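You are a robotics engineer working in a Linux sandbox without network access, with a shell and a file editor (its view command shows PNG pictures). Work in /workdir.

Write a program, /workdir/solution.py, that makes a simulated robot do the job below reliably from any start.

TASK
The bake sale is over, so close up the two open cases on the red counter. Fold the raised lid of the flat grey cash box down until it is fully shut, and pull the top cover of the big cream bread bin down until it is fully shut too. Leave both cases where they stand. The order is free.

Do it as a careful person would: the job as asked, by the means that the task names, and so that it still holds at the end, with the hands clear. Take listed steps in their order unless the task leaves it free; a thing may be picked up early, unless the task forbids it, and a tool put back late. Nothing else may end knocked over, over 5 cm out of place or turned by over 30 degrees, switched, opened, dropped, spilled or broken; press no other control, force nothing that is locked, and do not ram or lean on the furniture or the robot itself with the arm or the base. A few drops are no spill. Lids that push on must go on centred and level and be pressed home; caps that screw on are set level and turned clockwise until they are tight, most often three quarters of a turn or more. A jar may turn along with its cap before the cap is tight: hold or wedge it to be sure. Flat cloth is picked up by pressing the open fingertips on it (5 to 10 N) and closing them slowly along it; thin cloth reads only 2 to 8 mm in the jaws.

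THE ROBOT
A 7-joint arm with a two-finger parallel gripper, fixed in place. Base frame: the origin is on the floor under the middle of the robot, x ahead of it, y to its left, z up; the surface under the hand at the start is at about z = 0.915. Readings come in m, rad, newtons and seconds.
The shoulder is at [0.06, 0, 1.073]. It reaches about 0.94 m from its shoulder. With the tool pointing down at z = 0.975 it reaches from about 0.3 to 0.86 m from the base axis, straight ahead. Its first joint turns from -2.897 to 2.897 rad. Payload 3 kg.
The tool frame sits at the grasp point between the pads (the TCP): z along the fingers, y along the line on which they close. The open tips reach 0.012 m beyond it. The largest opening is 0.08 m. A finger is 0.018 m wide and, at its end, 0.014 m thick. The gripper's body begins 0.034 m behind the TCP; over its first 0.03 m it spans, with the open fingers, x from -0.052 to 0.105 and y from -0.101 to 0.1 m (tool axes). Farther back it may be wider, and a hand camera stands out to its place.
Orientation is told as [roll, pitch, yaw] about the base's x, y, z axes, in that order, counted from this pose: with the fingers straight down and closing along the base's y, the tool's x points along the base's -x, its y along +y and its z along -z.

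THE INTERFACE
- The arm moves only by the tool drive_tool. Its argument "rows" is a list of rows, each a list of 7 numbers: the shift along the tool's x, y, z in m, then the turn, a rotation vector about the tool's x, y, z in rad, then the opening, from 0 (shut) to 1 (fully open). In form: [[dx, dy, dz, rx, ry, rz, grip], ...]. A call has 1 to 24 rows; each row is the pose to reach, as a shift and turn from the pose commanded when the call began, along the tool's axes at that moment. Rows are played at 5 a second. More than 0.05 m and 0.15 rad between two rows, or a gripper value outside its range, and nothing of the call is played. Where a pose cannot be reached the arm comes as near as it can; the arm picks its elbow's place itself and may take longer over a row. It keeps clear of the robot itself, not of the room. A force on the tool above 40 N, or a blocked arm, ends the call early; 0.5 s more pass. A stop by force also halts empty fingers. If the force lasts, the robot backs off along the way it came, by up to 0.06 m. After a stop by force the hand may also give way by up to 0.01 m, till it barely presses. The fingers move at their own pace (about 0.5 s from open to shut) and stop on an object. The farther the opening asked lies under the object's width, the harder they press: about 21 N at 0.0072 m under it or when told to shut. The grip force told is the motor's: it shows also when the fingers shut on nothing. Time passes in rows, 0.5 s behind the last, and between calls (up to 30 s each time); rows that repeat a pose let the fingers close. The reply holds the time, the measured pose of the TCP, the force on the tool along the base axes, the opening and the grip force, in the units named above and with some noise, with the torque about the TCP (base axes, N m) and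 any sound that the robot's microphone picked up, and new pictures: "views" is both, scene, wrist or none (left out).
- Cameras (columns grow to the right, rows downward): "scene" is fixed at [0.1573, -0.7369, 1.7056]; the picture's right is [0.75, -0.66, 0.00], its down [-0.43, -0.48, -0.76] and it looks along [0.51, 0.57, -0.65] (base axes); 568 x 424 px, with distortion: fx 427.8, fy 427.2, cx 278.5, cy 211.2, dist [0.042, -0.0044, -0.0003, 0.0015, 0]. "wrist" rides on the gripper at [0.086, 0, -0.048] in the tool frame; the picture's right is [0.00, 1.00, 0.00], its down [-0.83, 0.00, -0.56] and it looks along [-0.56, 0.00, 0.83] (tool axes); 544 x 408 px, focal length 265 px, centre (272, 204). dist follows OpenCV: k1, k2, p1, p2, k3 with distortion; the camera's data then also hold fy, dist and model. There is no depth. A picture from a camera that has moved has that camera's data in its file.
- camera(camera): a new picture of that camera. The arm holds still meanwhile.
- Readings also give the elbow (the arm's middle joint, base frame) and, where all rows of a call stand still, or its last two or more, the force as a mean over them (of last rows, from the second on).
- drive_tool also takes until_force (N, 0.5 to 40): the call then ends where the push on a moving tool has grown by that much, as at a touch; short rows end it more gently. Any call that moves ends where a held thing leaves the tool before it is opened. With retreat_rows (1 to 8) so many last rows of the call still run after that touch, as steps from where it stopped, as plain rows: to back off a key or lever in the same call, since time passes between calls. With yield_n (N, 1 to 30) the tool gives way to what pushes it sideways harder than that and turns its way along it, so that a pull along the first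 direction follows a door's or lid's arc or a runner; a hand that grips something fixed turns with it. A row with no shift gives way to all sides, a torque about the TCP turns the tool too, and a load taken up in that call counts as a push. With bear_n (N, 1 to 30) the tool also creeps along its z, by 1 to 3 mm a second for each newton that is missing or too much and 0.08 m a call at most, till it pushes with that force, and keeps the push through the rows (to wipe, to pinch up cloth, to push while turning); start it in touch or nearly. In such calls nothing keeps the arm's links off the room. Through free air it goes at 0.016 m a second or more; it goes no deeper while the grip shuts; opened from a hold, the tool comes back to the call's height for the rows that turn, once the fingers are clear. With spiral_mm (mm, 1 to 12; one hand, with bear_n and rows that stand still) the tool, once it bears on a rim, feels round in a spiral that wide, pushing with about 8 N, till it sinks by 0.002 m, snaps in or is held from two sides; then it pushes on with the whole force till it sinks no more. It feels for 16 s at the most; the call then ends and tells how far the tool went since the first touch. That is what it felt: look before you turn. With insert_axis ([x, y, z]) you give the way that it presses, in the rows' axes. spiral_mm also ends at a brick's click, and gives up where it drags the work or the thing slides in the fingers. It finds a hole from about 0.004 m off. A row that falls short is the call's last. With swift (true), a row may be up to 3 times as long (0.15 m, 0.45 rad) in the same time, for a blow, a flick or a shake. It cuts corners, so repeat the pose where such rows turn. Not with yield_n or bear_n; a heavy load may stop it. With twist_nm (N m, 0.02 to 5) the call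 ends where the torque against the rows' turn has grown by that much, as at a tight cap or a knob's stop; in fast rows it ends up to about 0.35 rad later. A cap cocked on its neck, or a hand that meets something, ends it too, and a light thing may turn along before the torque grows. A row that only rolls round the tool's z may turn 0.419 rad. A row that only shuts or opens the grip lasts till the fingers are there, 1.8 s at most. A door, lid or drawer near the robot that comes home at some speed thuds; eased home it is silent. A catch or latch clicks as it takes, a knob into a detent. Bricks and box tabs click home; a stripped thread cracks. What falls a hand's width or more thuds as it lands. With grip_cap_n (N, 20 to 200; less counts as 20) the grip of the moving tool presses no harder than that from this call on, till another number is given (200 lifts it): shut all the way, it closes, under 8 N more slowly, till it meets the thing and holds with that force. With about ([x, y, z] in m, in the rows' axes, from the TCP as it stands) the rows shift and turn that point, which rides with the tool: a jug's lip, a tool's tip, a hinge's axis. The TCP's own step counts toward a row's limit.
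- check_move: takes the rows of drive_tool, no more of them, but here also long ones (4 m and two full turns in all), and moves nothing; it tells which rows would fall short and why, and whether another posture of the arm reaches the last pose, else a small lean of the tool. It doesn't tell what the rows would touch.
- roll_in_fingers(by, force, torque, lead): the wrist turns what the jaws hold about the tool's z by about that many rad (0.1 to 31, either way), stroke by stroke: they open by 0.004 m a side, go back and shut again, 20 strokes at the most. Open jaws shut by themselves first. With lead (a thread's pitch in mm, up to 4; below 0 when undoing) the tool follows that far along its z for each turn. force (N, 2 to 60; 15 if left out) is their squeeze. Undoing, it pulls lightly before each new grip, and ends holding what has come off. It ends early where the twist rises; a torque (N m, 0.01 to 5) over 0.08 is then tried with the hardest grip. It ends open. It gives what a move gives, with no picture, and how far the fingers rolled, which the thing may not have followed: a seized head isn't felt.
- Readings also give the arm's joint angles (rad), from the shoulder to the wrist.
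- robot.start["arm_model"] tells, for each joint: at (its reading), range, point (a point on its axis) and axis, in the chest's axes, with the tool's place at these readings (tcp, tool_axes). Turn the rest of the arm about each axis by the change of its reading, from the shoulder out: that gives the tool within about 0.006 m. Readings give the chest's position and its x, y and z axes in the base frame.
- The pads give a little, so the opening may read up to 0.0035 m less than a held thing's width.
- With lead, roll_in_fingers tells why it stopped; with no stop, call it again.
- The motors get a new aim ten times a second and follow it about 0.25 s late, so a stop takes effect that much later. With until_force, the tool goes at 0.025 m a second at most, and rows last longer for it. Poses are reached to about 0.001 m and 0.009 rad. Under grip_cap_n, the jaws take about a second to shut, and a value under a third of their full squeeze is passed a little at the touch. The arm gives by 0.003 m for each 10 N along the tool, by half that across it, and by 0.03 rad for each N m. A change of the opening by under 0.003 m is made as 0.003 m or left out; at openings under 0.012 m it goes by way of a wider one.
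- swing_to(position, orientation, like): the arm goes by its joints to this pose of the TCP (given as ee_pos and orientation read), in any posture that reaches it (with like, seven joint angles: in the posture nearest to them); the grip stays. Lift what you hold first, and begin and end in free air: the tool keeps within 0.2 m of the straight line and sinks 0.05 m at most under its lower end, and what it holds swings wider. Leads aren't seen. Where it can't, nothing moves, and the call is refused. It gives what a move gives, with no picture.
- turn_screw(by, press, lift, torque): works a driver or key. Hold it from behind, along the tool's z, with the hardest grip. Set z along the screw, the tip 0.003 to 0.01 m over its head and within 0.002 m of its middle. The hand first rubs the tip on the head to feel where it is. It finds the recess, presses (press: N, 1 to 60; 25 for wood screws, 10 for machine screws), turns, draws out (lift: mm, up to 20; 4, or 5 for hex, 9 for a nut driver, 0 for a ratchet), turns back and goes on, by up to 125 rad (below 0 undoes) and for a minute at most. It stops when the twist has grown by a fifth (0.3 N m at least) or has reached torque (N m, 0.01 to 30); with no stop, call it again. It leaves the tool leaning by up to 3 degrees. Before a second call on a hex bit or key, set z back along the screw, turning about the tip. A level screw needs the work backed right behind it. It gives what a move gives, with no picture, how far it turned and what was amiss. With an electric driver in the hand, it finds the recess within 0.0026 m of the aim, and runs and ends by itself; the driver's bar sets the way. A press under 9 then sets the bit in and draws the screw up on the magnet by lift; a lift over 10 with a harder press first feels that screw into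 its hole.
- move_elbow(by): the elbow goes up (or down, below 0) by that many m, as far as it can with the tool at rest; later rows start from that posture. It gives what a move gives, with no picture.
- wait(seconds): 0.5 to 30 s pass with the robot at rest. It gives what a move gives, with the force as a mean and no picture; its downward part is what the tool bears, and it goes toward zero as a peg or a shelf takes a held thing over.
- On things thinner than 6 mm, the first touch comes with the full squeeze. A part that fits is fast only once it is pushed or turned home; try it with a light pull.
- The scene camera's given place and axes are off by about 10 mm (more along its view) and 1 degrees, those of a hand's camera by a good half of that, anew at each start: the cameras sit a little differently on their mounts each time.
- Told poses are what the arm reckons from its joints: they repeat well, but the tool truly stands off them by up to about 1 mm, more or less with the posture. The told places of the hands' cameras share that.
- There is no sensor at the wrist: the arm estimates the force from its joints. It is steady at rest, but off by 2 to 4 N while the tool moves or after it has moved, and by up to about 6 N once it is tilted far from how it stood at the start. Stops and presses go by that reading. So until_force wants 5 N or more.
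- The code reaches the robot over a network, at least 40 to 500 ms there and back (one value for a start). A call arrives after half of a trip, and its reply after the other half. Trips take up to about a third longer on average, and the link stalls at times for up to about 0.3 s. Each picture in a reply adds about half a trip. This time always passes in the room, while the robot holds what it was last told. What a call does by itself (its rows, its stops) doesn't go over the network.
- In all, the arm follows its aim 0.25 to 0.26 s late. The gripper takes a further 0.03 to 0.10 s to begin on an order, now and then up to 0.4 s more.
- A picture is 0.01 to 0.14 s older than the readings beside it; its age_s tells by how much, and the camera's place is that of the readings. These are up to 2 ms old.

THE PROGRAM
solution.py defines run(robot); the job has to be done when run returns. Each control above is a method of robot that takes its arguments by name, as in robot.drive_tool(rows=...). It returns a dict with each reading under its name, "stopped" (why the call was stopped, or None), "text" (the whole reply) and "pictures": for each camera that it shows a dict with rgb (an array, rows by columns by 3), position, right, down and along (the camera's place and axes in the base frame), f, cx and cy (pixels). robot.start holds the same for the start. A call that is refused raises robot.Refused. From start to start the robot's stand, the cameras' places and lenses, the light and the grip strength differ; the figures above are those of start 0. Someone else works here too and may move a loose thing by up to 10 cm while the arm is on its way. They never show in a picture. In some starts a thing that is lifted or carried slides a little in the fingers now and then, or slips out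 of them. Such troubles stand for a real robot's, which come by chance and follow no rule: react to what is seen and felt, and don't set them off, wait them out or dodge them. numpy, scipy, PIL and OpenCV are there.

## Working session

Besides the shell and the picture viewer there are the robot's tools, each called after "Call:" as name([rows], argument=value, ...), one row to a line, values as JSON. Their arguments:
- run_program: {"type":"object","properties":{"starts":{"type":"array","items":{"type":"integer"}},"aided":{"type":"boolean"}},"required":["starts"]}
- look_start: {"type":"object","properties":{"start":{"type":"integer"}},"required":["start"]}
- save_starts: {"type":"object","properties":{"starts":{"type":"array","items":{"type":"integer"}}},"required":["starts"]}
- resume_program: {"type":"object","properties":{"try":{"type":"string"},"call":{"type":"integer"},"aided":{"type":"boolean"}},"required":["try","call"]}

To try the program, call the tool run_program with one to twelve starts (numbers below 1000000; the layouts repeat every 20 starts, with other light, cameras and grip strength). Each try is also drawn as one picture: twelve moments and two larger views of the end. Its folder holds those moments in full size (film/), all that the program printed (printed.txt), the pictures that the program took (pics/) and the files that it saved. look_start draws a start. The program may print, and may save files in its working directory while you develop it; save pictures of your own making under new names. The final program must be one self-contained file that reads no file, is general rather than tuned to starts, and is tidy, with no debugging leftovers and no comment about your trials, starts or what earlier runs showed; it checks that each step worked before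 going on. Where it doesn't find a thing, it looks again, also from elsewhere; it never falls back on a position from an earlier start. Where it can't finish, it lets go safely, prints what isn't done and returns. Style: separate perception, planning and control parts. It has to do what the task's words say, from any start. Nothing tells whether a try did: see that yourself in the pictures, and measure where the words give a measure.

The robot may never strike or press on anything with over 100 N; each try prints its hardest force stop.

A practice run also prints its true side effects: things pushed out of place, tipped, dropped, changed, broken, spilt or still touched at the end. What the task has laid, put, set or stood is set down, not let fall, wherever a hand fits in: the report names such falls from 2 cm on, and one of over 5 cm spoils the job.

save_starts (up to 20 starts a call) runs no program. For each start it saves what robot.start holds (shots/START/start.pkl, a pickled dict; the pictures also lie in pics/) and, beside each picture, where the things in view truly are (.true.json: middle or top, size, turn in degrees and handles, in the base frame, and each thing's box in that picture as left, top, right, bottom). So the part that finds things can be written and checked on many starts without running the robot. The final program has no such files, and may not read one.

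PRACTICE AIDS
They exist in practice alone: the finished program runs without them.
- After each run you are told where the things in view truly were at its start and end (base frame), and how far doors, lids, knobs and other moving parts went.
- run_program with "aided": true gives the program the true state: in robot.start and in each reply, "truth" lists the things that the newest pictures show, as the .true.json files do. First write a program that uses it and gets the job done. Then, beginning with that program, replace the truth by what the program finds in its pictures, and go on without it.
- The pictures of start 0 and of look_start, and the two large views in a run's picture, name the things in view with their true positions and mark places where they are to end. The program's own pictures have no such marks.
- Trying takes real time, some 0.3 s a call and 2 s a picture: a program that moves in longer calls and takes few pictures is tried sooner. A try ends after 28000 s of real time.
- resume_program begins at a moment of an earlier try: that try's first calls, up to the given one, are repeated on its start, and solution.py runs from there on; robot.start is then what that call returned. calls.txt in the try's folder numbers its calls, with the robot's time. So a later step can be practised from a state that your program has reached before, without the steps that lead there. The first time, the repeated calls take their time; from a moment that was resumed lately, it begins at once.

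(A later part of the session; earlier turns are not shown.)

```bash
cd /workdir/dev && ls && cat part1.py && cat part2.py
```

```text
M.pkl
colstat.py
data.py
debug.py
fit0.pkl
fit0.py
fitshape.py
lib.py
mk.sh
motion.py
part1.py
part2.py
part3.py
perc.py
sheet.py
t_cal.py
t_search.py
"""Shut the cash box and the bread bin on the red counter.

Perception fits shape models of both cases to the pictures, planning turns the
fitted hinges into hand paths, and control plays those paths under force guards
and checks the outcome by touch and by sight.

Each case has its own frame: the origin lies in the middle of its hinge line,
x points to its back, y along the hinge and z up. Lid angles are 0 when shut.
Lengths are in m, angles in rad, forces in N.
"""
from dataclasses import dataclass, replace
from functools import lru_cache

import cv2
import numpy as np
from scipy.optimize import least_squares
from scipy.spatial.transform import Rotation

DEG = np.pi / 180
X, Y, Z = np.eye(3)
COUNTER_Z = 0.915


class Box:
    """Dimensions of the cash box. On the lid, (u, n) is along it and out of it."""
    name = "cash box"
    hinge_height = 0.054
    half_width = 0.1234
    back, front = 0.0075, 0.1691
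    rim, bottom = 0.0, -0.042
    lid_wall = 0.021
    lid_top, lid_inset = 0.030, 0.009
    tab_tip, tab_back, tab_half = 0.177, 0.0095, 0.027
    widest, raised = 105 * DEG, 103 * DEG


class Bin:
    """Dimensions of the bread bin, whose cover rolls about an axis at floor level."""
    name = "bread bin"
    hinge_height = 0.010
    inner, outer = 0.180, 0.1886
    cheek, cover = 0.1747, 0.171
    back, sill, floor = 0.0853, 0.1705, 0.0
    roof, roof_front = 0.175, 0.0
    bar_reach, bar_lead, bar_half, bar_radius = 0.205, 12 * DEG, 0.048, 0.004
    widest, raised = 78 * DEG, 65 * DEG


class Hand:
    """Dimensions of the gripper, in tool axes."""
    full_opening = 0.08
    tip = 0.012
    fingers_down = np.diag([-1.0, 1.0, -1.0])
    # A black finger pad as the hand camera sees it; y counts outward from the jaw's face.
    pad_outline = np.array([(9, 9.0, -7.4), (9, 9.2, 7.7), (9, -1.6, 7.6), (-9, 3.0, 14.4),
                            (-9, 1.2, 10.7), (-9, 0.3, 5.1), (-9, 1.9, 2.0), (-9, 0.4, -0.5),
                            (-9, 0.4, -6.9), (-9, 8.7, -7.0), (9, 7.9, -7.7)]) / 1000


def turn(axis, angle):
    return Rotation.from_rotvec(axis * angle).as_matrix()


def spoke(angle):
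    """Direction from a hinge: 0 is toward the case's front, a right angle is up."""
    return np.array([-np.cos(angle), 0.0, np.sin(angle)])


def on_lid(angle, u, n):
    return u * spoke(angle) + n * spoke(angle + 90 * DEG)


def unit(vectors):
    return vectors / (np.linalg.norm(vectors, axis=-1, keepdims=True) + 1e-12)


# ------------------------------------------------------------------ perception

RED, BLACK, CREAM, GREY, NOT_GREY, NOT_BLACK = range(6)
AS_GIVEN = np.zeros(6)


class Shape:
    """Opaque faces, edge samples and groups of coloured spots of one case."""

    def __init__(self):
        self.faces, self.edges, self.spots = [], [], []

    def add_face(self, corners):
        corners = np.array(corners)
        normal = unit(np.cross(corners[1] - corners[0], corners[-1] - corners[0]))
        inward = np.cross(normal, np.roll(corners, -1, axis=0) - corners)
        self.faces.append((normal, corners[0] @ normal, inward, (inward * corners).sum(1)))

    def add_edge(self, a, b, count, between=(Z, -Z), moves=False):
        """An edge `between` two face normals counts only where it is an outline."""
        for share in (np.arange(count) + 0.5) / count:
            self.edges.append((a + share * (b - a), unit(b - a), *between, moves))

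    def add_spots(self, colour, points):
        self.spots.append((colour, np.array(points)))

    def finish(self):
        self.points, self.tangents, self.side_a, self.side_b, self.moves = map(np.array, zip(*self.edges))
        return self

    def unhidden(self, points, eye):
        rays = unit(eye - points)
        free = np.ones(len(points), bool)
        for normal, level, inward, bounds in self.faces:
            way = (level - points @ normal) / (rays @ normal + 1e-12)
            inside = ((points + way[:, None] * rays) @ inward.T > bounds).all(1)
            free &= ~(inside & (way > 0.002))
        return free

    def edges_seen(self, eye):
        rays = eye - self.points
        outline = (rays * self.side_a).sum(1) * (rays * self.side_b).sum(1) < 0
        return outline & self.unhidden(self.points, eye)

    def spots_seen(self, eye):
        free = self.unhidden(np.vstack([points for _, points in self.spots]), eye)
        free = np.split(free, np.cumsum([len(points) for _, points in self.spots])[:-1])
        return [(colour, points[seen]) for (colour, points), seen in zip(self.spots, free)]


def add_tray(shape, along, deep, profile, moves):
    """One half of the cash box; `profile` lists (inset, depth) from the rim to the panel."""
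    outward = [-Y, along, Y, -along]
    rings = []
    for inset, depth in profile:
        near, far, half = Box.back + inset, Box.front - inset, Box.half_width - inset
        rings.append([u * along + y * Y + depth * deep
                      for u, y in ((near, -half), (far, -half), (far, half), (near, half))])
    shape.add_face(rings[-1])
    for i, out in enumerate(outward):
        j = (i + 1) % 4
        normals = [rise * out + inset * deep for inset, rise in np.diff(profile, axis=0)] + [deep]
        for k, ring in enumerate(rings):
            corner = 0.012 * unit(ring[j] - ring[i])
            between = (normals[k - 1], normals[k]) if k else (Z, -Z)
            if k or i < 3:
                shape.add_edge(ring[i] + corner, ring[j] - corner, 20, between, moves)
            if k:
                shape.add_face([ring[i], ring[j], rings[k - 1][j], rings[k - 1][i]])
    across = np.linspace(-0.113, 0.113, 6)
    lengthwise = np.linspace(0.014, 0.158, 5)
    wall, panel = (profile[0][1] + profile[1][1]) / 2 * deep, profile[-1][1] * deep
    shape.add_spots(GREY, [u * along + y * Y + panel for u in lengthwise for y in across]
                    + [u * along + y * Y + wall for u in (Box.back, Box.front) for y in across]
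                    + [u * along + s * Box.half_width * Y + wall for u in lengthwise for s in (-1, 1)])


def counter_spots(front, half_width, drop):
    """Spots on the counter just before and beside a footprint."""
    spots = []
    for gap in (0.012, 0.03):
        spots += [(-front - gap, y, -drop) for y in np.linspace(-half_width, half_width, 9)]
        spots += [(-x, s * (half_width + gap), -drop) for x in np.linspace(0.02, front, 5) for s in (-1, 1)]
    return spots


@lru_cache(maxsize=256)
def box_shape(angle):
    shape = Shape()
    along, out = spoke(angle), spoke(angle + 90 * DEG)
    add_tray(shape, -X, -Z, [(0, -Box.rim), (0, -Box.bottom)], False)
    add_tray(shape, along, out, [(0, -Box.rim), (0, Box.lid_wall), (Box.lid_inset, Box.lid_top)], True)
    tab = on_lid(angle, Box.tab_tip, Box.tab_back)
    shape.add_edge(tab - Box.tab_half * Y, tab + Box.tab_half * Y, 8, (along, out), True)
    shape.add_spots(RED, counter_spots(Box.front, Box.half_width, Box.hinge_height))
    beside = Box.half_width + 0.018
    shape.add_spots(NOT_GREY,
                    [on_lid(angle, u, 0.012) + s * beside * Y for u in np.linspace(0.03, 0.17, 6) for s in (-1, 1)]
                    + [on_lid(angle, 0.195, 0.012) + y * Y for y in np.linspace(-0.12, 0.12, 9)])
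    return shape.finish()


def add_cheek(shape, side, angle):
    """One black end wall of the bread bin, and the cream parts' borders on it."""
    arc = np.linspace(0, 90 * DEG, 13)
    foot = -Bin.hinge_height * Z
    profile = ([foot - Bin.cheek * X] + [Bin.cheek * spoke(a) for a in arc]
               + [Bin.back * X + Bin.cheek * Z, Bin.back * X + foot])
    for y, facing in ((Bin.inner, -side), (Bin.outer, side)):
        ring = [p + y * side for p in profile]
        shape.add_face(ring)
        for a, b in zip(ring, ring[1:] + ring[:1]):
            count = int(np.clip(np.linalg.norm(b - a) / 0.011, 1, 8))
            shape.add_edge(a, b, count, (np.cross(b - a, Y), facing))
    wall = Bin.inner * side
    floor, roof = wall + Bin.floor * Z, wall + Bin.roof * Z
    shape.add_edge(floor - Bin.sill * X, floor - 0.02 * X, 12)
    shape.add_edge(roof + Bin.roof_front * X, roof + Bin.back * X, 5)
    rolled = arc[arc > angle]
    for a, b in zip(rolled, rolled[1:]):
        shape.add_edge(wall + Bin.cover * spoke(a), wall + Bin.cover * spoke(b), 2)
    spots = [r * spoke(a * DEG) for r in (0.07, 0.115, 0.16) for a in (6, 21, 36, 51)]
    outside = spots + [x * X + z * Z for x in (-0.04, 0.015, 0.07) for z in (0.02, 0.09, 0.155)]
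    return [p + wall for p in spots] + [p + Bin.outer * side for p in outside]


@lru_cache(maxsize=256)
def bin_shape(angle):
    shape = Shape()
    shape.add_spots(BLACK, add_cheek(shape, Y, angle) + add_cheek(shape, -Y, angle))
    span = Bin.inner * Y
    sill, eave = Bin.floor * Z - Bin.sill * X, Bin.roof * Z + Bin.roof_front * X
    body = [sill, Bin.floor * Z + Bin.back * X, Bin.roof * Z + Bin.back * X, eave]
    cover = [Bin.cover * spoke(a) for a in np.linspace(angle, 90 * DEG, 7)]
    for sheet in (body, cover):
        for a, b in zip(sheet, sheet[1:]):
            shape.add_face([a - span, a + span, b + span, b - span])
    for middle, moves in ((sill, False), (body[2], False), (cover[0], True)):
        shape.add_edge(middle - 0.97 * span, middle + 0.97 * span, 24, moves=moves)
    bar = Bin.bar_reach * spoke(angle + Bin.bar_lead)
    for a in np.arange(8) * 45 * DEG:
        line = bar + Bin.bar_radius * spoke(a)
        shape.add_edge(line - Bin.bar_half * Y, line + Bin.bar_half * Y, 10,
                       (spoke(a - 22.5 * DEG), spoke(a + 22.5 * DEG)), True)
    cream = [sill + x * X for x in (0.012, 0.05, 0.09)] + [1.01 * p for p in cover[1::2]] + [eave + 0.05 * X]
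    shape.add_spots(CREAM, [p + s * span for p in cream for s in np.linspace(-0.92, 0.92, 7)])
    shape.add_spots(RED, counter_spots(Bin.cheek, Bin.outer, Bin.hinge_height))
    shape.add_spots(NOT_BLACK, [(Bin.cheek + 0.015) * spoke(a) + s * (Bin.outer + 0.012) * Y
                                for a in np.linspace(0, 90 * DEG, 7) for s in (-1, 1)])
    return shape.finish()


class Pads:
    """The finger pads: a known shape that shows how the hand camera really sits."""
    angle = 0.0

    def __init__(self, readings):
        self.tcp, self.axes = measured_pose(readings)
        self.half_opening = readings["width"] / 2
        self.shape = Shape()
        for side in (-1, 1):
            outline = ((Hand.pad_outline + self.half_opening * Y) * (1, side, 1))[::side]
            for a, b in zip(outline, outline[1:]):
                self.shape.add_edge(a, b, int(min(np.linalg.norm((b - a)[1:]), 0.012) / 0.002) + 2)
        self.shape.finish()

    def to_base(self, points):
        return self.tcp + np.asarray(points) @ self.axes.T

    def from_base(self, points):
        return (points - self.tcp) @ self.axes


def ramp(values, low, high):
    return np.clip((values - low) / (high - low), 0, 1)


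def colour_maps(rgb):
    """How well each pixel fits each colour class, judged against the counter's own colour."""
    r, g, b = cv2.split(np.log(cv2.GaussianBlur(rgb.astype(np.float32), (0, 0), 1.2) + 6))
    red = ramp(r - g, 0.25, 0.45) * ramp((g - b) - 0.3 * (r - g), 0.25, 0.1)
    counter = red > 0.9
    if counter.mean() < 0.01:
        counter = g > np.median(g)
    light = g - np.percentile(r[counter], 60)
    blue = (b - g) - np.median((b - g)[counter])
    plain = ramp(r - g, 0.42, 0.25)
    black = ramp(light, -1.2, -1.7) * ramp(r - g, 0.7, 0.45)
    cream = plain * ramp(light, -0.9, -0.3) * ramp(blue, 0.12, 0.05)
    grey = plain * ramp(light, -2.4, -1.9) * ramp(light, 0.5, 0.1) * ramp(blue, 0.02, 0.08)
    return [red, black, cream, grey, 1 - grey, 1 - black]


class View:
    """One picture and its camera. `mount` corrects the camera: shift and turn in its own axes."""

    def __init__(self, picture, pads=None):
        rgb = np.asarray(picture["rgb"])
        self.position = np.array(picture["position"], float)
        self.axes = np.array([picture[k] for k in ("right", "down", "along")], float).T
        self.focal = np.array([picture["f"], picture.get("fy", picture["f"])])
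        self.centre = np.array([picture["cx"], picture["cy"]]) - 0.5
        self.k1, self.k2 = picture.get("dist", (0, 0))[:2]
        self.usable = np.zeros(rgb.shape[:2], np.uint8)
        self.usable[4:-4, 4:-4] = 1
        self.usable_for_pads, self.pads = self.usable.copy(), pads
        if pads:
            self.mask_fingers()
        self.colours = colour_maps(rgb)
        self.tones = cv2.GaussianBlur(np.sqrt(rgb.astype(np.float32) + 10), (0, 0), 0.7)

    def mask_fingers(self):
        for side in (-1, 1):
            corners = [(x, side * (self.pads.half_opening + y), z) for x in (-0.016, 0.016)
                       for y, z in ((-0.007, 0.016), (0.021, 0.016), (-0.003, -0.04), (0.04, -0.04))]
            pixels = self.project(self.pads.to_base(corners), AS_GIVEN)
            cv2.fillConvexPoly(self.usable, cv2.convexHull(pixels.astype(np.int32)), 0)

    def eye(self, mount):
        return self.position + self.axes @ mount[:3]

    def project(self, points, mount):
        local = (points - self.eye(mount)) @ (self.axes @ Rotation.from_rotvec(mount[3:]).as_matrix())
        flat = local[..., :2] / np.maximum(local[..., 2:], 1e-4)
        if self.k1 or self.k2:
            square = np.minimum((flat ** 2).sum(-1, keepdims=True), 2)
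            flat = flat * (1 + self.k1 * square + self.k2 * square ** 2)
        return flat * self.focal + self.centre

    def cells(self, pixels):
        """Row and column indices; what lies outside falls on the unusable border."""
        rows, columns = self.usable.shape
        return (np.clip(pixels[..., 1] + 0.5, 0, rows - 1).astype(int),
                np.clip(pixels[..., 0] + 0.5, 0, columns - 1).astype(int))

    def nearest_edges(self, pixels, normals, reach):
        """Offsets along the normals to the best edge within `reach` px, and which have one."""
        steps = np.arange(-reach - 1, reach + 1.1, 0.5)
        line = pixels[:, None] + steps[:, None] * normals[:, None]
        profile = 0
        for aside in range(-3, 4):
            at = (line + aside * normals[:, None, ::-1] * (1, -1)).astype(np.float32)
            profile = profile + cv2.remap(self.tones, at, None, cv2.INTER_LINEAR, borderMode=cv2.BORDER_REPLICATE) / 7
        slope = np.linalg.norm(profile[:, 2:] - profile[:, :-2], axis=2)
        before, here, after, steps = slope[:, :-2], slope[:, 1:-1], slope[:, 2:], steps[2:-2]
        peaks = (here > after) & (here >= before) & (here > 0.22)
        merit = peaks * np.minimum(here, 1.5) * np.exp(-(steps / reach) ** 2)
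        best = np.arange(len(pixels)), merit.argmax(1)
        fine = 0.25 * (after - before)[best] / np.maximum((2 * here - before - after)[best], 1e-6)
        return steps[best[1]] + np.clip(fine, -0.25, 0.25), peaks[best]


def measured_pose(reply):
    axes = Rotation.from_euler("xyz", reply["orientation"]).as_matrix() @ Hand.fingers_down
    return np.array(reply["ee_pos"], float), axes


@dataclass(frozen=True, eq=False)
class Case:
    """Where a case stands and how far its lid is open."""
    kind: type
    hinge: np.ndarray
    yaw: float
    angle: float

    @property
    def axes(self):
        return turn(Z, self.yaw)

    @property
    def shape(self):
        return (box_shape if self.kind is Box else bin_shape)(self.angle)

    def to_base(self, points):
        return self.hinge + np.asarray(points) @ self.axes.T

    def from_base(self, points):
        return (points - self.hinge) @ self.axes


def colour_scores(case, shifts, views, mount):
    """Agreement, 0 to 1, between the pictures and the case moved by each of the shifts."""
    shape, axes = case.shape, case.axes
    count = np.full((len(shape.spots), len(shifts)), 6.0)
    total = 0.3 * count
    for view in views:
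        for group, (colour, spots) in enumerate(shape.spots_seen(case.from_base(view.eye(mount)))):
            cells = view.cells(view.project(spots @ axes.T + (case.hinge + shifts)[:, None], mount))
            usable = view.usable[cells]
            total[group] += (view.colours[colour][cells] * usable).sum(1)
            count[group] += usable.sum(1)
    return np.exp(np.log(total / count).mean(0))


def best_nearby(case, views, mount, reach, step, swing, swing_step):
    """The best colour agreement on a grid of shifts and turns, as (score, case)."""
    line = np.arange(-reach, reach + 1e-6, step)
    shifts = np.array([(x, y, 0) for x in line for y in line])
    found = []
    for yaw in case.yaw + np.arange(-swing, swing + 1e-6, swing_step):
        scores = colour_scores(replace(case, yaw=yaw), shifts, views, mount)
        found.append((scores.max(), replace(case, yaw=yaw, hinge=case.hinge + shifts[scores.argmax()])))
    return max(found, key=lambda pair: pair[0])


def search_counter(kind, angle, views, mount):
    """Rough places of a case anywhere within reach, the likeliest first."""
    found = []
    for x in np.arange(-1.1, 1.11, 0.2):
        for y in np.arange(-1.1, 1.11, 0.2):
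            hinge = np.array([x, y, COUNTER_Z + kind.hinge_height])
            if 0.35 < np.hypot(x, y) < 1.15:
                tile = Case(kind, hinge, np.arctan2(y, x), angle)
                corners = hinge + np.array([(a, b, 0) for a in (-0.15, 0, 0.15) for b in (-0.15, 0, 0.15)])
                showing = [v for v in views if v.usable[v.cells(v.project(corners, mount))].any()]
                if showing:
                    found.append(best_nearby(tile, showing, mount, 0.0875, 0.025, 72 * DEG, 12 * DEG))
    found.sort(key=lambda pair: -pair[0])
    found = [best_nearby(case, views, mount, 0.04, 0.008, 15 * DEG, 3 * DEG) for _, case in found[:6]]
    places = []
    for score, case in sorted(found, key=lambda pair: -pair[0]):
        if score > 0.5 and all(np.linalg.norm(case.hinge - other.hinge) > 0.15 for other in places):
            places.append(case)
    return places


class EdgeMatch:
    """A case's visible edge samples, paired with the edges found near them in a picture."""

    def __init__(self, case, view, mount, reach):
        shape = case.shape
        pixels = view.project(case.to_base(shape.points), mount)
        ahead = view.project(case.to_base(shape.points + 0.001 * shape.tangents), mount)
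        usable = view.usable_for_pads if case is view.pads else view.usable
        seen = shape.edges_seen(case.from_base(view.eye(mount))) & (usable[view.cells(pixels)] > 0)
        normals = unit(ahead - pixels)[:, ::-1] * (1, -1)
        offsets, found = np.zeros(len(seen)), np.zeros(len(seen), bool)
        if seen.any():
            offsets[seen], found[seen] = view.nearest_edges(pixels[seen], normals[seen], reach)
        self.view, self.angle = view, case.angle
        self.points, self.moves, self.normals = shape.points[found], shape.moves[found], normals[found]
        self.targets = (pixels + offsets[:, None] * normals)[found]
        met, lengthwise = found & (abs(offsets) < 2), abs(shape.tangents[:, 1]) > 0.7
        self.support = min((met & group).sum() / ((seen & group).sum() + 4) for group in (lengthwise, ~lengthwise))

    def misses(self, case, mount):
        """Distances in px from the found edges, were the case as given."""
        points = np.where(self.moves[:, None], self.points @ turn(Y, case.angle - self.angle).T, self.points)
        return ((self.view.project(case.to_base(points), mount) - self.targets) * self.normals).sum(1)


def fit_edges(case, views, mount, calibrate=False, reaches=(12, 8, 5, 3, 2.5)):
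    """Draw a case onto the pictures' edges; `calibrate` also frees its height and the camera mount."""
    mount_spread = np.array([0.007, 0.007, 0.01, 0.012, 0.012, 0.012])

    def varied(step):
        step = np.pad(step, (0, 11 - len(step)))
        return Case(case.kind, case.hinge + step[2:5], case.yaw + step[1], case.angle + step[0]), mount + step[5:]

    def residuals(step):
        trial, trial_mount = varied(step)
        height = trial.hinge[2] - COUNTER_Z - case.kind.hinge_height
        return np.concatenate([match.misses(trial, trial_mount) for match in matches]
                              + [match.misses(match.view.pads, trial_mount) for match in pad_matches]
                              + [step / 0.1, trial_mount / mount_spread, [height / 0.004]])

    for reach in reaches:
        matches = [EdgeMatch(case, view, mount, reach) for view in views]
        pad_matches = [EdgeMatch(view.pads, view, mount, min(reach, 6)) for view in views if calibrate]
        solved = least_squares(residuals, np.zeros(11 if calibrate else 4), loss="cauchy",
                               f_scale=reach / 3, x_scale=0.01, max_nfev=12)
        case, mount = varied(solved.x)
    return case, mount


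def agreement(case, view, mount):
    """How well one picture bears a case out, 0 to 1, by its colours and its edges."""
    colours = colour_scores(case, np.zeros((1, 3)), [view], mount)[0]
    return colours * EdgeMatch(case, view, mount, 3).support


def mount_from_pads(views):
    """The hand camera's rough shift: the one that lays the pads' outline on dark-to-light steps."""
    line = np.arange(-0.018, 0.0181, 0.001)
    shifts = np.stack(np.meshgrid(line, line, 1.5 * line[::2]), -1).reshape(-1, 3)
    contrast = np.zeros(len(shifts))
    for view in views:
        pads, grey = view.pads, view.tones.mean(2)
        points = pads.to_base(pads.shape.points)
        ahead = pads.to_base(pads.shape.points + 0.001 * pads.shape.tangents)
        outward = 2.5 * unit(view.project(ahead, AS_GIVEN) - view.project(points, AS_GIVEN))[:, ::-1] * (-1, 1)
        pixels = view.project(points - (shifts @ view.axes.T)[:, None], AS_GIVEN)
        step = grey[view.cells(pixels + outward)] - grey[view.cells(pixels - outward)]
        contrast += np.clip(step, -3, 3).sum(1)
    return np.concatenate([shifts[contrast.argmax()], np.zeros(3)])


def with_seen_angle(case, views, mount):
    """The case with the lid angle that the pictures bear out best."""
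    angles = [case.angle, *np.arange(0, case.kind.widest + 1e-6, 3 * DEG)]
    return max((replace(case, angle=angle) for angle in angles),
               key=lambda option: sum(agreement(option, view, mount) for view in views))


def relocate(case, view, mount):
    """Find a case again in a new picture; it may have been moved, and its lid may have swung."""
    guesses = [case]
    for angle in (0.0, case.kind.raised):
        _, rough = best_nearby(replace(case, angle=angle), [view], mount, 0.135, 0.015, 30 * DEG, 6 * DEG)
        guesses.append(best_nearby(rough, [view], mount, 0.016, 0.004, 6 * DEG, 2 * DEG)[1])
    fits = [fit_edges(guess, [view], mount)[0] for guess in guesses]
    best = max(fits, key=lambda fit: agreement(fit, view, mount))
    return fit_edges(with_seen_angle(best, [view], mount), [view], mount, reaches=(6, 4, 3))[0]


def rough_places(kind, angle, views, mount):
    """Candidates from a wide search, ranked by how well the first view bears them out."""
    places = [fit_edges(place, views[:1], mount)[0] for place in search_counter(kind, angle, views, mount)[:3]]
    return sorted(places, key=lambda place: -agreement(place, views[0], mount))
```

```bash
cd /workdir/dev && cat part3.py && cat debug.py mk.sh
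```

```text
# -------------------------------------------------------------------- planning

TRAVEL_Z = COUNTER_Z + 0.30
STRADDLE = 0.06
HOOK_TILT, CARRY_TILT, RELEASE_TILT = 52 * DEG, 42 * DEG, 37 * DEG
HOOK_RADIUS = 0.1725
PRESS_U = 0.145


@dataclass(frozen=True, eq=False)
class Pose:
    position: np.ndarray
    axes: np.ndarray
    opening: float = Hand.full_opening

    def shifted(self, shift):
        return replace(self, position=self.position + shift)

    def backed(self, distance):
        return self.shifted(-distance * self.axes[:, 2])

    def opened(self, opening):
        return replace(self, opening=opening)


def hand_axes(yaw, tilt, spin, lean=0.0):
    """Fingers tilted from straight down toward `yaw`; at a right-angle spin the jaws close across a hinge."""
    return turn(Z, yaw) @ turn(Y, -tilt) @ turn(X, lean) @ turn(Z, spin) @ Hand.fingers_down


def pose_at(case, point, tilt, spin=90 * DEG, lean=0.0):
    return Pose(case.to_base(point), hand_axes(case.yaw, tilt, spin, lean))


def overview_pose(heading):
    return Pose(turn(Z, heading) @ (0.42, 0, TRAVEL_Z), hand_axes(heading, 22 * DEG, 0.0))


def fingertip_pose(box, point, tilt, opening, finger):
    """The pose that puts the tip of the far (+1) or near (-1) finger on a point of the box's frame."""
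    jaw_line = spoke(180 * DEG - tilt)
    return pose_at(box, point - finger * opening / 2 * jaw_line, tilt).backed(Hand.tip).opened(opening)


def hook_point(box, overhang):
    """Level with the top of the lid's tab and just behind it."""
    return on_lid(box.angle, Box.tab_tip, Box.tab_back) + overhang * X


def hook_pose(box, point):
    return fingertip_pose(box, point, HOOK_TILT, STRADDLE, +1)


def tipping_path(box, touch):
    """From the far fingertip's touch on the tab, over the lid's balance, till it rests on the near finger."""
    start = np.arctan2(touch[2], -touch[0])
    radius = np.clip(np.hypot(touch[0], touch[2]) - 0.003, HOOK_RADIUS - 0.003, HOOK_RADIUS + 0.003)
    end = min(70 * DEG, start - 8 * DEG)
    return [fingertip_pose(box, radius * spoke(angle), max(CARRY_TILT, HOOK_TILT - 0.45 * (start - angle)),
                           STRADDLE, +1) for angle in np.linspace(start, end, 20)]


def cradle_pose(box, angle, depth, tilt, opening=Hand.full_opening):
    """The near finger under the tab of the lid at `angle`, reaching `depth` past it."""
    tab = on_lid(angle, Box.tab_tip, 0.003)
    return fingertip_pose(box, tab, tilt, opening, -1).backed(-depth)


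def lowering_path(box):
    """Let the lid down on the near finger, which slides out from under the tab at the very end."""
    path = []
    for i, share in enumerate(np.linspace(0, 1, 16)):
        path.append(cradle_pose(box, box.angle + share * (6 * DEG - box.angle), 0.016 - 0.004 * share,
                                CARRY_TILT + share * (RELEASE_TILT - CARRY_TILT),
                                min(STRADDLE + 0.004 * i, Hand.full_opening)))
    for angle, depth in ((4.8, 0.011), (3.7, 0.009), (2.7, 0.007), (1.8, 0.005), (1, 0.002), (0.4, -0.002), (0, -0.008)):
        path.append(cradle_pose(box, angle * DEG, depth, RELEASE_TILT))
    return path


def pressing_path(box):
    """Shut fingertips come onto the lid near its front edge and follow it a little past shut."""
    angles = np.arange(max(box.angle, 0) + 8 * DEG, -8 * DEG, -1.0 * DEG)
    return [fingertip_pose(box, on_lid(angle, PRESS_U, Box.lid_top), 8 * DEG, 0.0, 0) for angle in angles]


def bar_pose(bread_bin, angle, opening):
    """The jaws on the cover's bar; the tilt keeps the hand off the counter, the lean saves reach."""
    towards = bread_bin.hinge @ bread_bin.axes
    lean = np.clip(0.4 * np.arctan2(towards[1], towards[0]), -18 * DEG, 10 * DEG)
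    tilt = np.interp(angle, (40 * DEG, 65 * DEG), (38 * DEG, 27 * DEG))
    return pose_at(bread_bin, Bin.bar_reach * spoke(angle + Bin.bar_lead), tilt, lean=lean).opened(opening)


def cover_path(bread_bin, start, end, step):
    return [bar_pose(bread_bin, angle, 0.0) for angle in np.linspace(start, end, int(abs(start - end) / step) + 2)]


def viewpoints(case):
    """Where to look at a case from; for an open one the last places lead up to the first touch."""
    if case.kind is Bin:
        lean = pose_at(case, (-0.25, 0.02, 0.28), 15 * DEG, 0.0)
        grasp = bar_pose(case, case.angle, Hand.full_opening)
        return [lean, grasp.backed(0.11), grasp.backed(0.05)]
    poses = [pose_at(case, (-0.22, 0, 0.23), 20 * DEG, 0.0), pose_at(case, (-0.08, -0.06, 0.24), 35 * DEG, 120 * DEG)]
    if case.angle > LID_LOW:
        poses += [hook_pose(case, hook_point(case, -back) + rise * Z).opened(opening)
                  for back, rise, opening in ((0.10, 0.04, Hand.full_opening), (0.02, 0.018, STRADDLE))]
    return poses


# --------------------------------------------------------------------- control

LID_LOW = 50 * DEG
LOOKS_SHUT = 3.5 * DEG
ATTEMPTS = 5


class Setback(Exception):
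    """A step did not work out; the case is looked for afresh and tried again."""


class Arm:
    """Plays paths of base-frame poses and keeps the latest readings."""

    def __init__(self, robot):
        self.robot, self.readings, self.heard = robot, robot.start, ""
        self.aim = Pose(*measured_pose(robot.start), min(robot.start["width"], Hand.full_opening))

    @property
    def pose(self):
        return Pose(*measured_pose(self.readings), self.aim.opening)

    def follow(self, path, step=0.04, guard=None):
        """Go through the poses; False if a force, or the loss of a held thing, ended that early."""
        poses, self.heard = list(self.subdivided(path, step)), ""
        options = {"until_force": guard} if guard else {}
        for first in range(0, len(poses), 24):
            batch = poses[first:first + 24]
            self.readings = self.robot.drive_tool(rows=[self.row(pose) for pose in batch], **options)
            self.heard += str(self.readings.get("heard", ""))
            self.aim = batch[-1]
            fell_short = "out of reach" in self.readings["text"]
            if self.readings["stopped"] or fell_short:
                self.aim = self.pose
                if fell_short:
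                    raise Setback("a pose was out of reach")
                return False
        return True

    def move(self, *path, step=0.04, guard=None):
        if not self.follow(path, step, guard):
            raise Setback(f"a move ended early ({self.readings['stopped']})")

    def subdivided(self, path, step):
        for a, b in zip([self.aim, *path], path):
            rotation = Rotation.from_matrix(a.axes.T @ b.axes).as_rotvec()
            shift = b.position - a.position
            count = int(max(np.linalg.norm(shift) / step, np.linalg.norm(rotation) / 0.13)) + 1
            for share in np.arange(1, count + 1) / count:
                yield Pose(a.position + share * shift, a.axes @ turn(rotation, share), b.opening)

    def row(self, pose):
        shift = (pose.position - self.aim.position) @ self.aim.axes
        rotation = Rotation.from_matrix(self.aim.axes.T @ pose.axes).as_rotvec()
        return [float(value) for value in (*shift, *rotation, pose.opening / Hand.full_opening)]

    def look(self):
        self.aim = self.pose
        return View(self.robot.camera(camera="wrist")["pictures"]["wrist"], Pads(self.readings))

    def look_at_scene(self):
        return View(self.robot.camera(camera="scene")["pictures"]["scene"])

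    def travel(self, goal):
        """Cross above the things on the counter and below the wall cupboards."""
        self.move(self.aim.shifted((TRAVEL_Z - self.aim.position[2]) * Z), goal)

    def let_go(self):
        """Loosen the jaws and draw them back the way they point."""
        if self.aim.position[2] < TRAVEL_Z - 0.03:
            loose = self.aim.opened(max(self.aim.opening, 0.024))
            self.follow([loose] * 4)
            self.follow([self.aim.backed(0.04)], step=0.008)


def find(arm, kind, angle, headings):
    """Look over the counter along one heading after another till the case shows."""
    for heading in headings:
        arm.travel(overview_pose(heading))
        view = arm.look()
        mount = mount_from_pads([view])
        for guess in dict.fromkeys((angle, kind.raised, 0.0)):
            for place in rough_places(kind, guess, [view], mount)[:1]:
                case = relocate(place, view, mount)
                if agreement(case, view, mount) > 0.35:
                    return case
    raise Setback("it was not found")


def headings_to(arm, kind, last_seen):
    """Directions worth a look: where it just was, where the scene camera sees it, then to the sides."""
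    if last_seen:
        yield np.arctan2(last_seen.hinge[1], last_seen.hinge[0])
    scene = arm.look_at_scene()
    for place in rough_places(kind, kind.raised, [scene], AS_GIVEN)[:2]:
        yield np.arctan2(place.hinge[1], place.hinge[0])
    along = scene.axes[:, 2]
    middle = scene.position + along * (COUNTER_Z - scene.position[2]) / along[2]
    for aside in (0, -30, 30):
        yield np.arctan2(middle[1], middle[0]) + aside * DEG


def survey(arm, case):
    """Measure a case from several places, making sure that it stays put meanwhile."""
    arm.travel(viewpoints(case)[0])
    views = [arm.look()]
    mount = mount_from_pads(views)
    case = relocate(case, views[0], mount)
    while True:
        before = case
        case, mount = fit_edges(case, views, mount, calibrate=True)
        support = min(EdgeMatch(case, view, mount, 3).support for view in views)
        if support < 0.3 or np.linalg.norm(case.hinge - before.hinge) > 0.015:
            raise Setback("the pictures of it do not agree")
        if len(views) >= len(viewpoints(case)):
            return case, mount
        arm.move(viewpoints(case)[len(views)], step=0.03)
        views.append(arm.look())


def tip_lid(arm, box, mount, overhang):
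    """Hook the raised lid by its tab and tip it onto the near finger."""
    above = hook_point(box, overhang) + 0.010 * Z
    if not arm.follow([hook_pose(box, above)], step=0.003, guard=6):
        shortfall = (hook_pose(box, above).position - arm.pose.position) @ box.axes[:, 0]
        if shortfall > 0.012:
            raise Setback("something is in the way of the lid's tab")
        above -= (shortfall + 0.0015) * X
        arm.move(hook_pose(box, above))
    if arm.follow([hook_pose(box, above - 0.019 * Z)], step=0.002, guard=6):
        pass
    touch = above + (arm.pose.position - hook_pose(box, above).position) @ box.axes
    arm.move(*tipping_path(box, touch), step=0.007, guard=25)
    box = with_seen_angle(box, [arm.look()], mount)
    if box.angle > 65 * DEG:
        raise Setback("the lid slipped off the finger")
    return replace(box, angle=49 * DEG)


def press_lid(arm, box, force):
    """Press the lid home, and make sure that it bears at the height of a shut lid."""
    path = pressing_path(box)
    arm.move(path[0].shifted(0.04 * Z), path[0], step=0.025)
    met = not arm.follow(path, guard=force)
    height = box.from_base(arm.pose.position)[2] - Hand.tip - Box.lid_top
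    arm.move(arm.aim.shifted(0.05 * Z), step=0.02)
    if not met or abs(height) > 0.005:
        raise Setback("the lid did not come home")


def shut_box(arm, box, mount, attempt):
    latched = False
    if box.angle > LID_LOW:
        box = tip_lid(arm, box, mount, overhang=0.0045 + 0.002 * min(attempt, 2))
        arm.move(*lowering_path(box), step=0.01, guard=10)
        latched = "click" in arm.heard
        arm.move(arm.aim.shifted(0.05 * Z), step=0.02)
        box = replace(box, angle=0.0)
    press_lid(arm, box, 12 if latched else 28)


def shut_bin(arm, bread_bin, mount, attempt):
    """Take the cover by its bar and ease it down till it bears."""
    grasp = bar_pose(bread_bin, bread_bin.angle, 0.036)
    arm.move(grasp.backed(0.035), grasp.backed(0.035))
    arm.move(grasp, guard=10)
    arm.move(grasp.opened(0.0))
    if not 0.003 < arm.readings["width"] < 0.016:
        raise Setback("the jaws missed the bar")
    nearly = min(5 * DEG, bread_bin.angle)
    arm.move(*cover_path(bread_bin, bread_bin.angle, nearly, 2.8 * DEG), guard=20)
    met = not arm.follow(cover_path(bread_bin, nearly, -4.5 * DEG, 0.45 * DEG), guard=12 if attempt == 0 else 26)
    bar = bread_bin.from_base(arm.pose.position)
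    held = arm.readings["width"] > 0.003
    if not (met and held and abs(np.arctan2(bar[2], -bar[0]) - Bin.bar_lead) < 1.5 * DEG):
        raise Setback("the cover did not come home")
    arm.let_go()


def confirm_shut(arm, case, mount):
    """Look from a clear distance whether the lid has stayed down."""
    case = replace(case, angle=0.0)
    arm.travel(viewpoints(case)[0])
    view = arm.look()
    case = relocate(case, view, mount)
    if case.angle > LOOKS_SHUT or agreement(case, view, mount) < 0.3:
        raise Setback("it does not look shut")


def close_case(arm, kind, shut):
    case = None
    for attempt in range(ATTEMPTS):
        try:
            case = find(arm, kind, kind.raised, headings_to(arm, kind, case))
            case, mount = survey(arm, case)
            shut(arm, case, mount, attempt)
            confirm_shut(arm, case, mount)
            return True
        except (Setback, arm.robot.Refused) as setback:
            print(f"{kind.name}: {setback}")
            arm.let_go()
    return False


def run(robot):
    arm = Arm(robot)
    for kind, shut in ((Box, shut_box), (Bin, shut_bin)):
        print(f"The {kind.name} is shut." if close_case(arm, kind, shut) else f"NOT DONE: the {kind.name} is not shut.")


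import pickle as _pk, sys as _sys
_run = run
class _Proxy:
    def __init__(s, r): s.r=r; s.start=r.start; s.Refused=r.Refused; s.log=[r.start]; s.last=r.start; s.t=open('trace.txt','w')
    def who(s):
        f=_sys._getframe(2)
        while f.f_code.co_name in('follow','move','look','travel','look_at_scene'):f=f.f_back
        return f.f_code.co_name
    def drive_tool(s, **k):
        r=s.last=s.r.drive_tool(**k)
        print(s.who(),r['time_s'],r['ee_pos'],'F',r['force'],'w',r['width'],np.round(r['joint angles'],1).tolist(),(r['stopped'] or '')[:40],r.get('heard',''),[r[k] for k in r if 'reach' in k] or '',file=s.t,flush=True)
        return r
    def camera(s, **k):
        r=s.r.camera(**k); s.log.append({**{k:s.last[k] for k in('ee_pos','orientation','width')},**r,'who':s.who()})
        print('  look',len(s.log)-1,[(t['now'],*t['pivot'][:2]) for t in r.get('truth',[]) if t['name'] in('donation cash box lid','bread bin lid')],file=s.t,flush=True)
        return r
_survey=survey
def survey(arm,case):
    c,m=_survey(arm,case);print('  survey',c.hinge.round(4),round(c.yaw/DEG,1),round(c.angle/DEG,1),(m*1000).round(1),file=arm.robot.t);return c,m
def run(robot):
    p=_Proxy(robot)
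    try:_run(p)
    finally:_pk.dump(p.log,open('log.pkl','wb'))
cd /workdir/dev; cat part1.py part2.py part3.py > perc.py; cat perc.py debug.py $1 > ../solution.py
```

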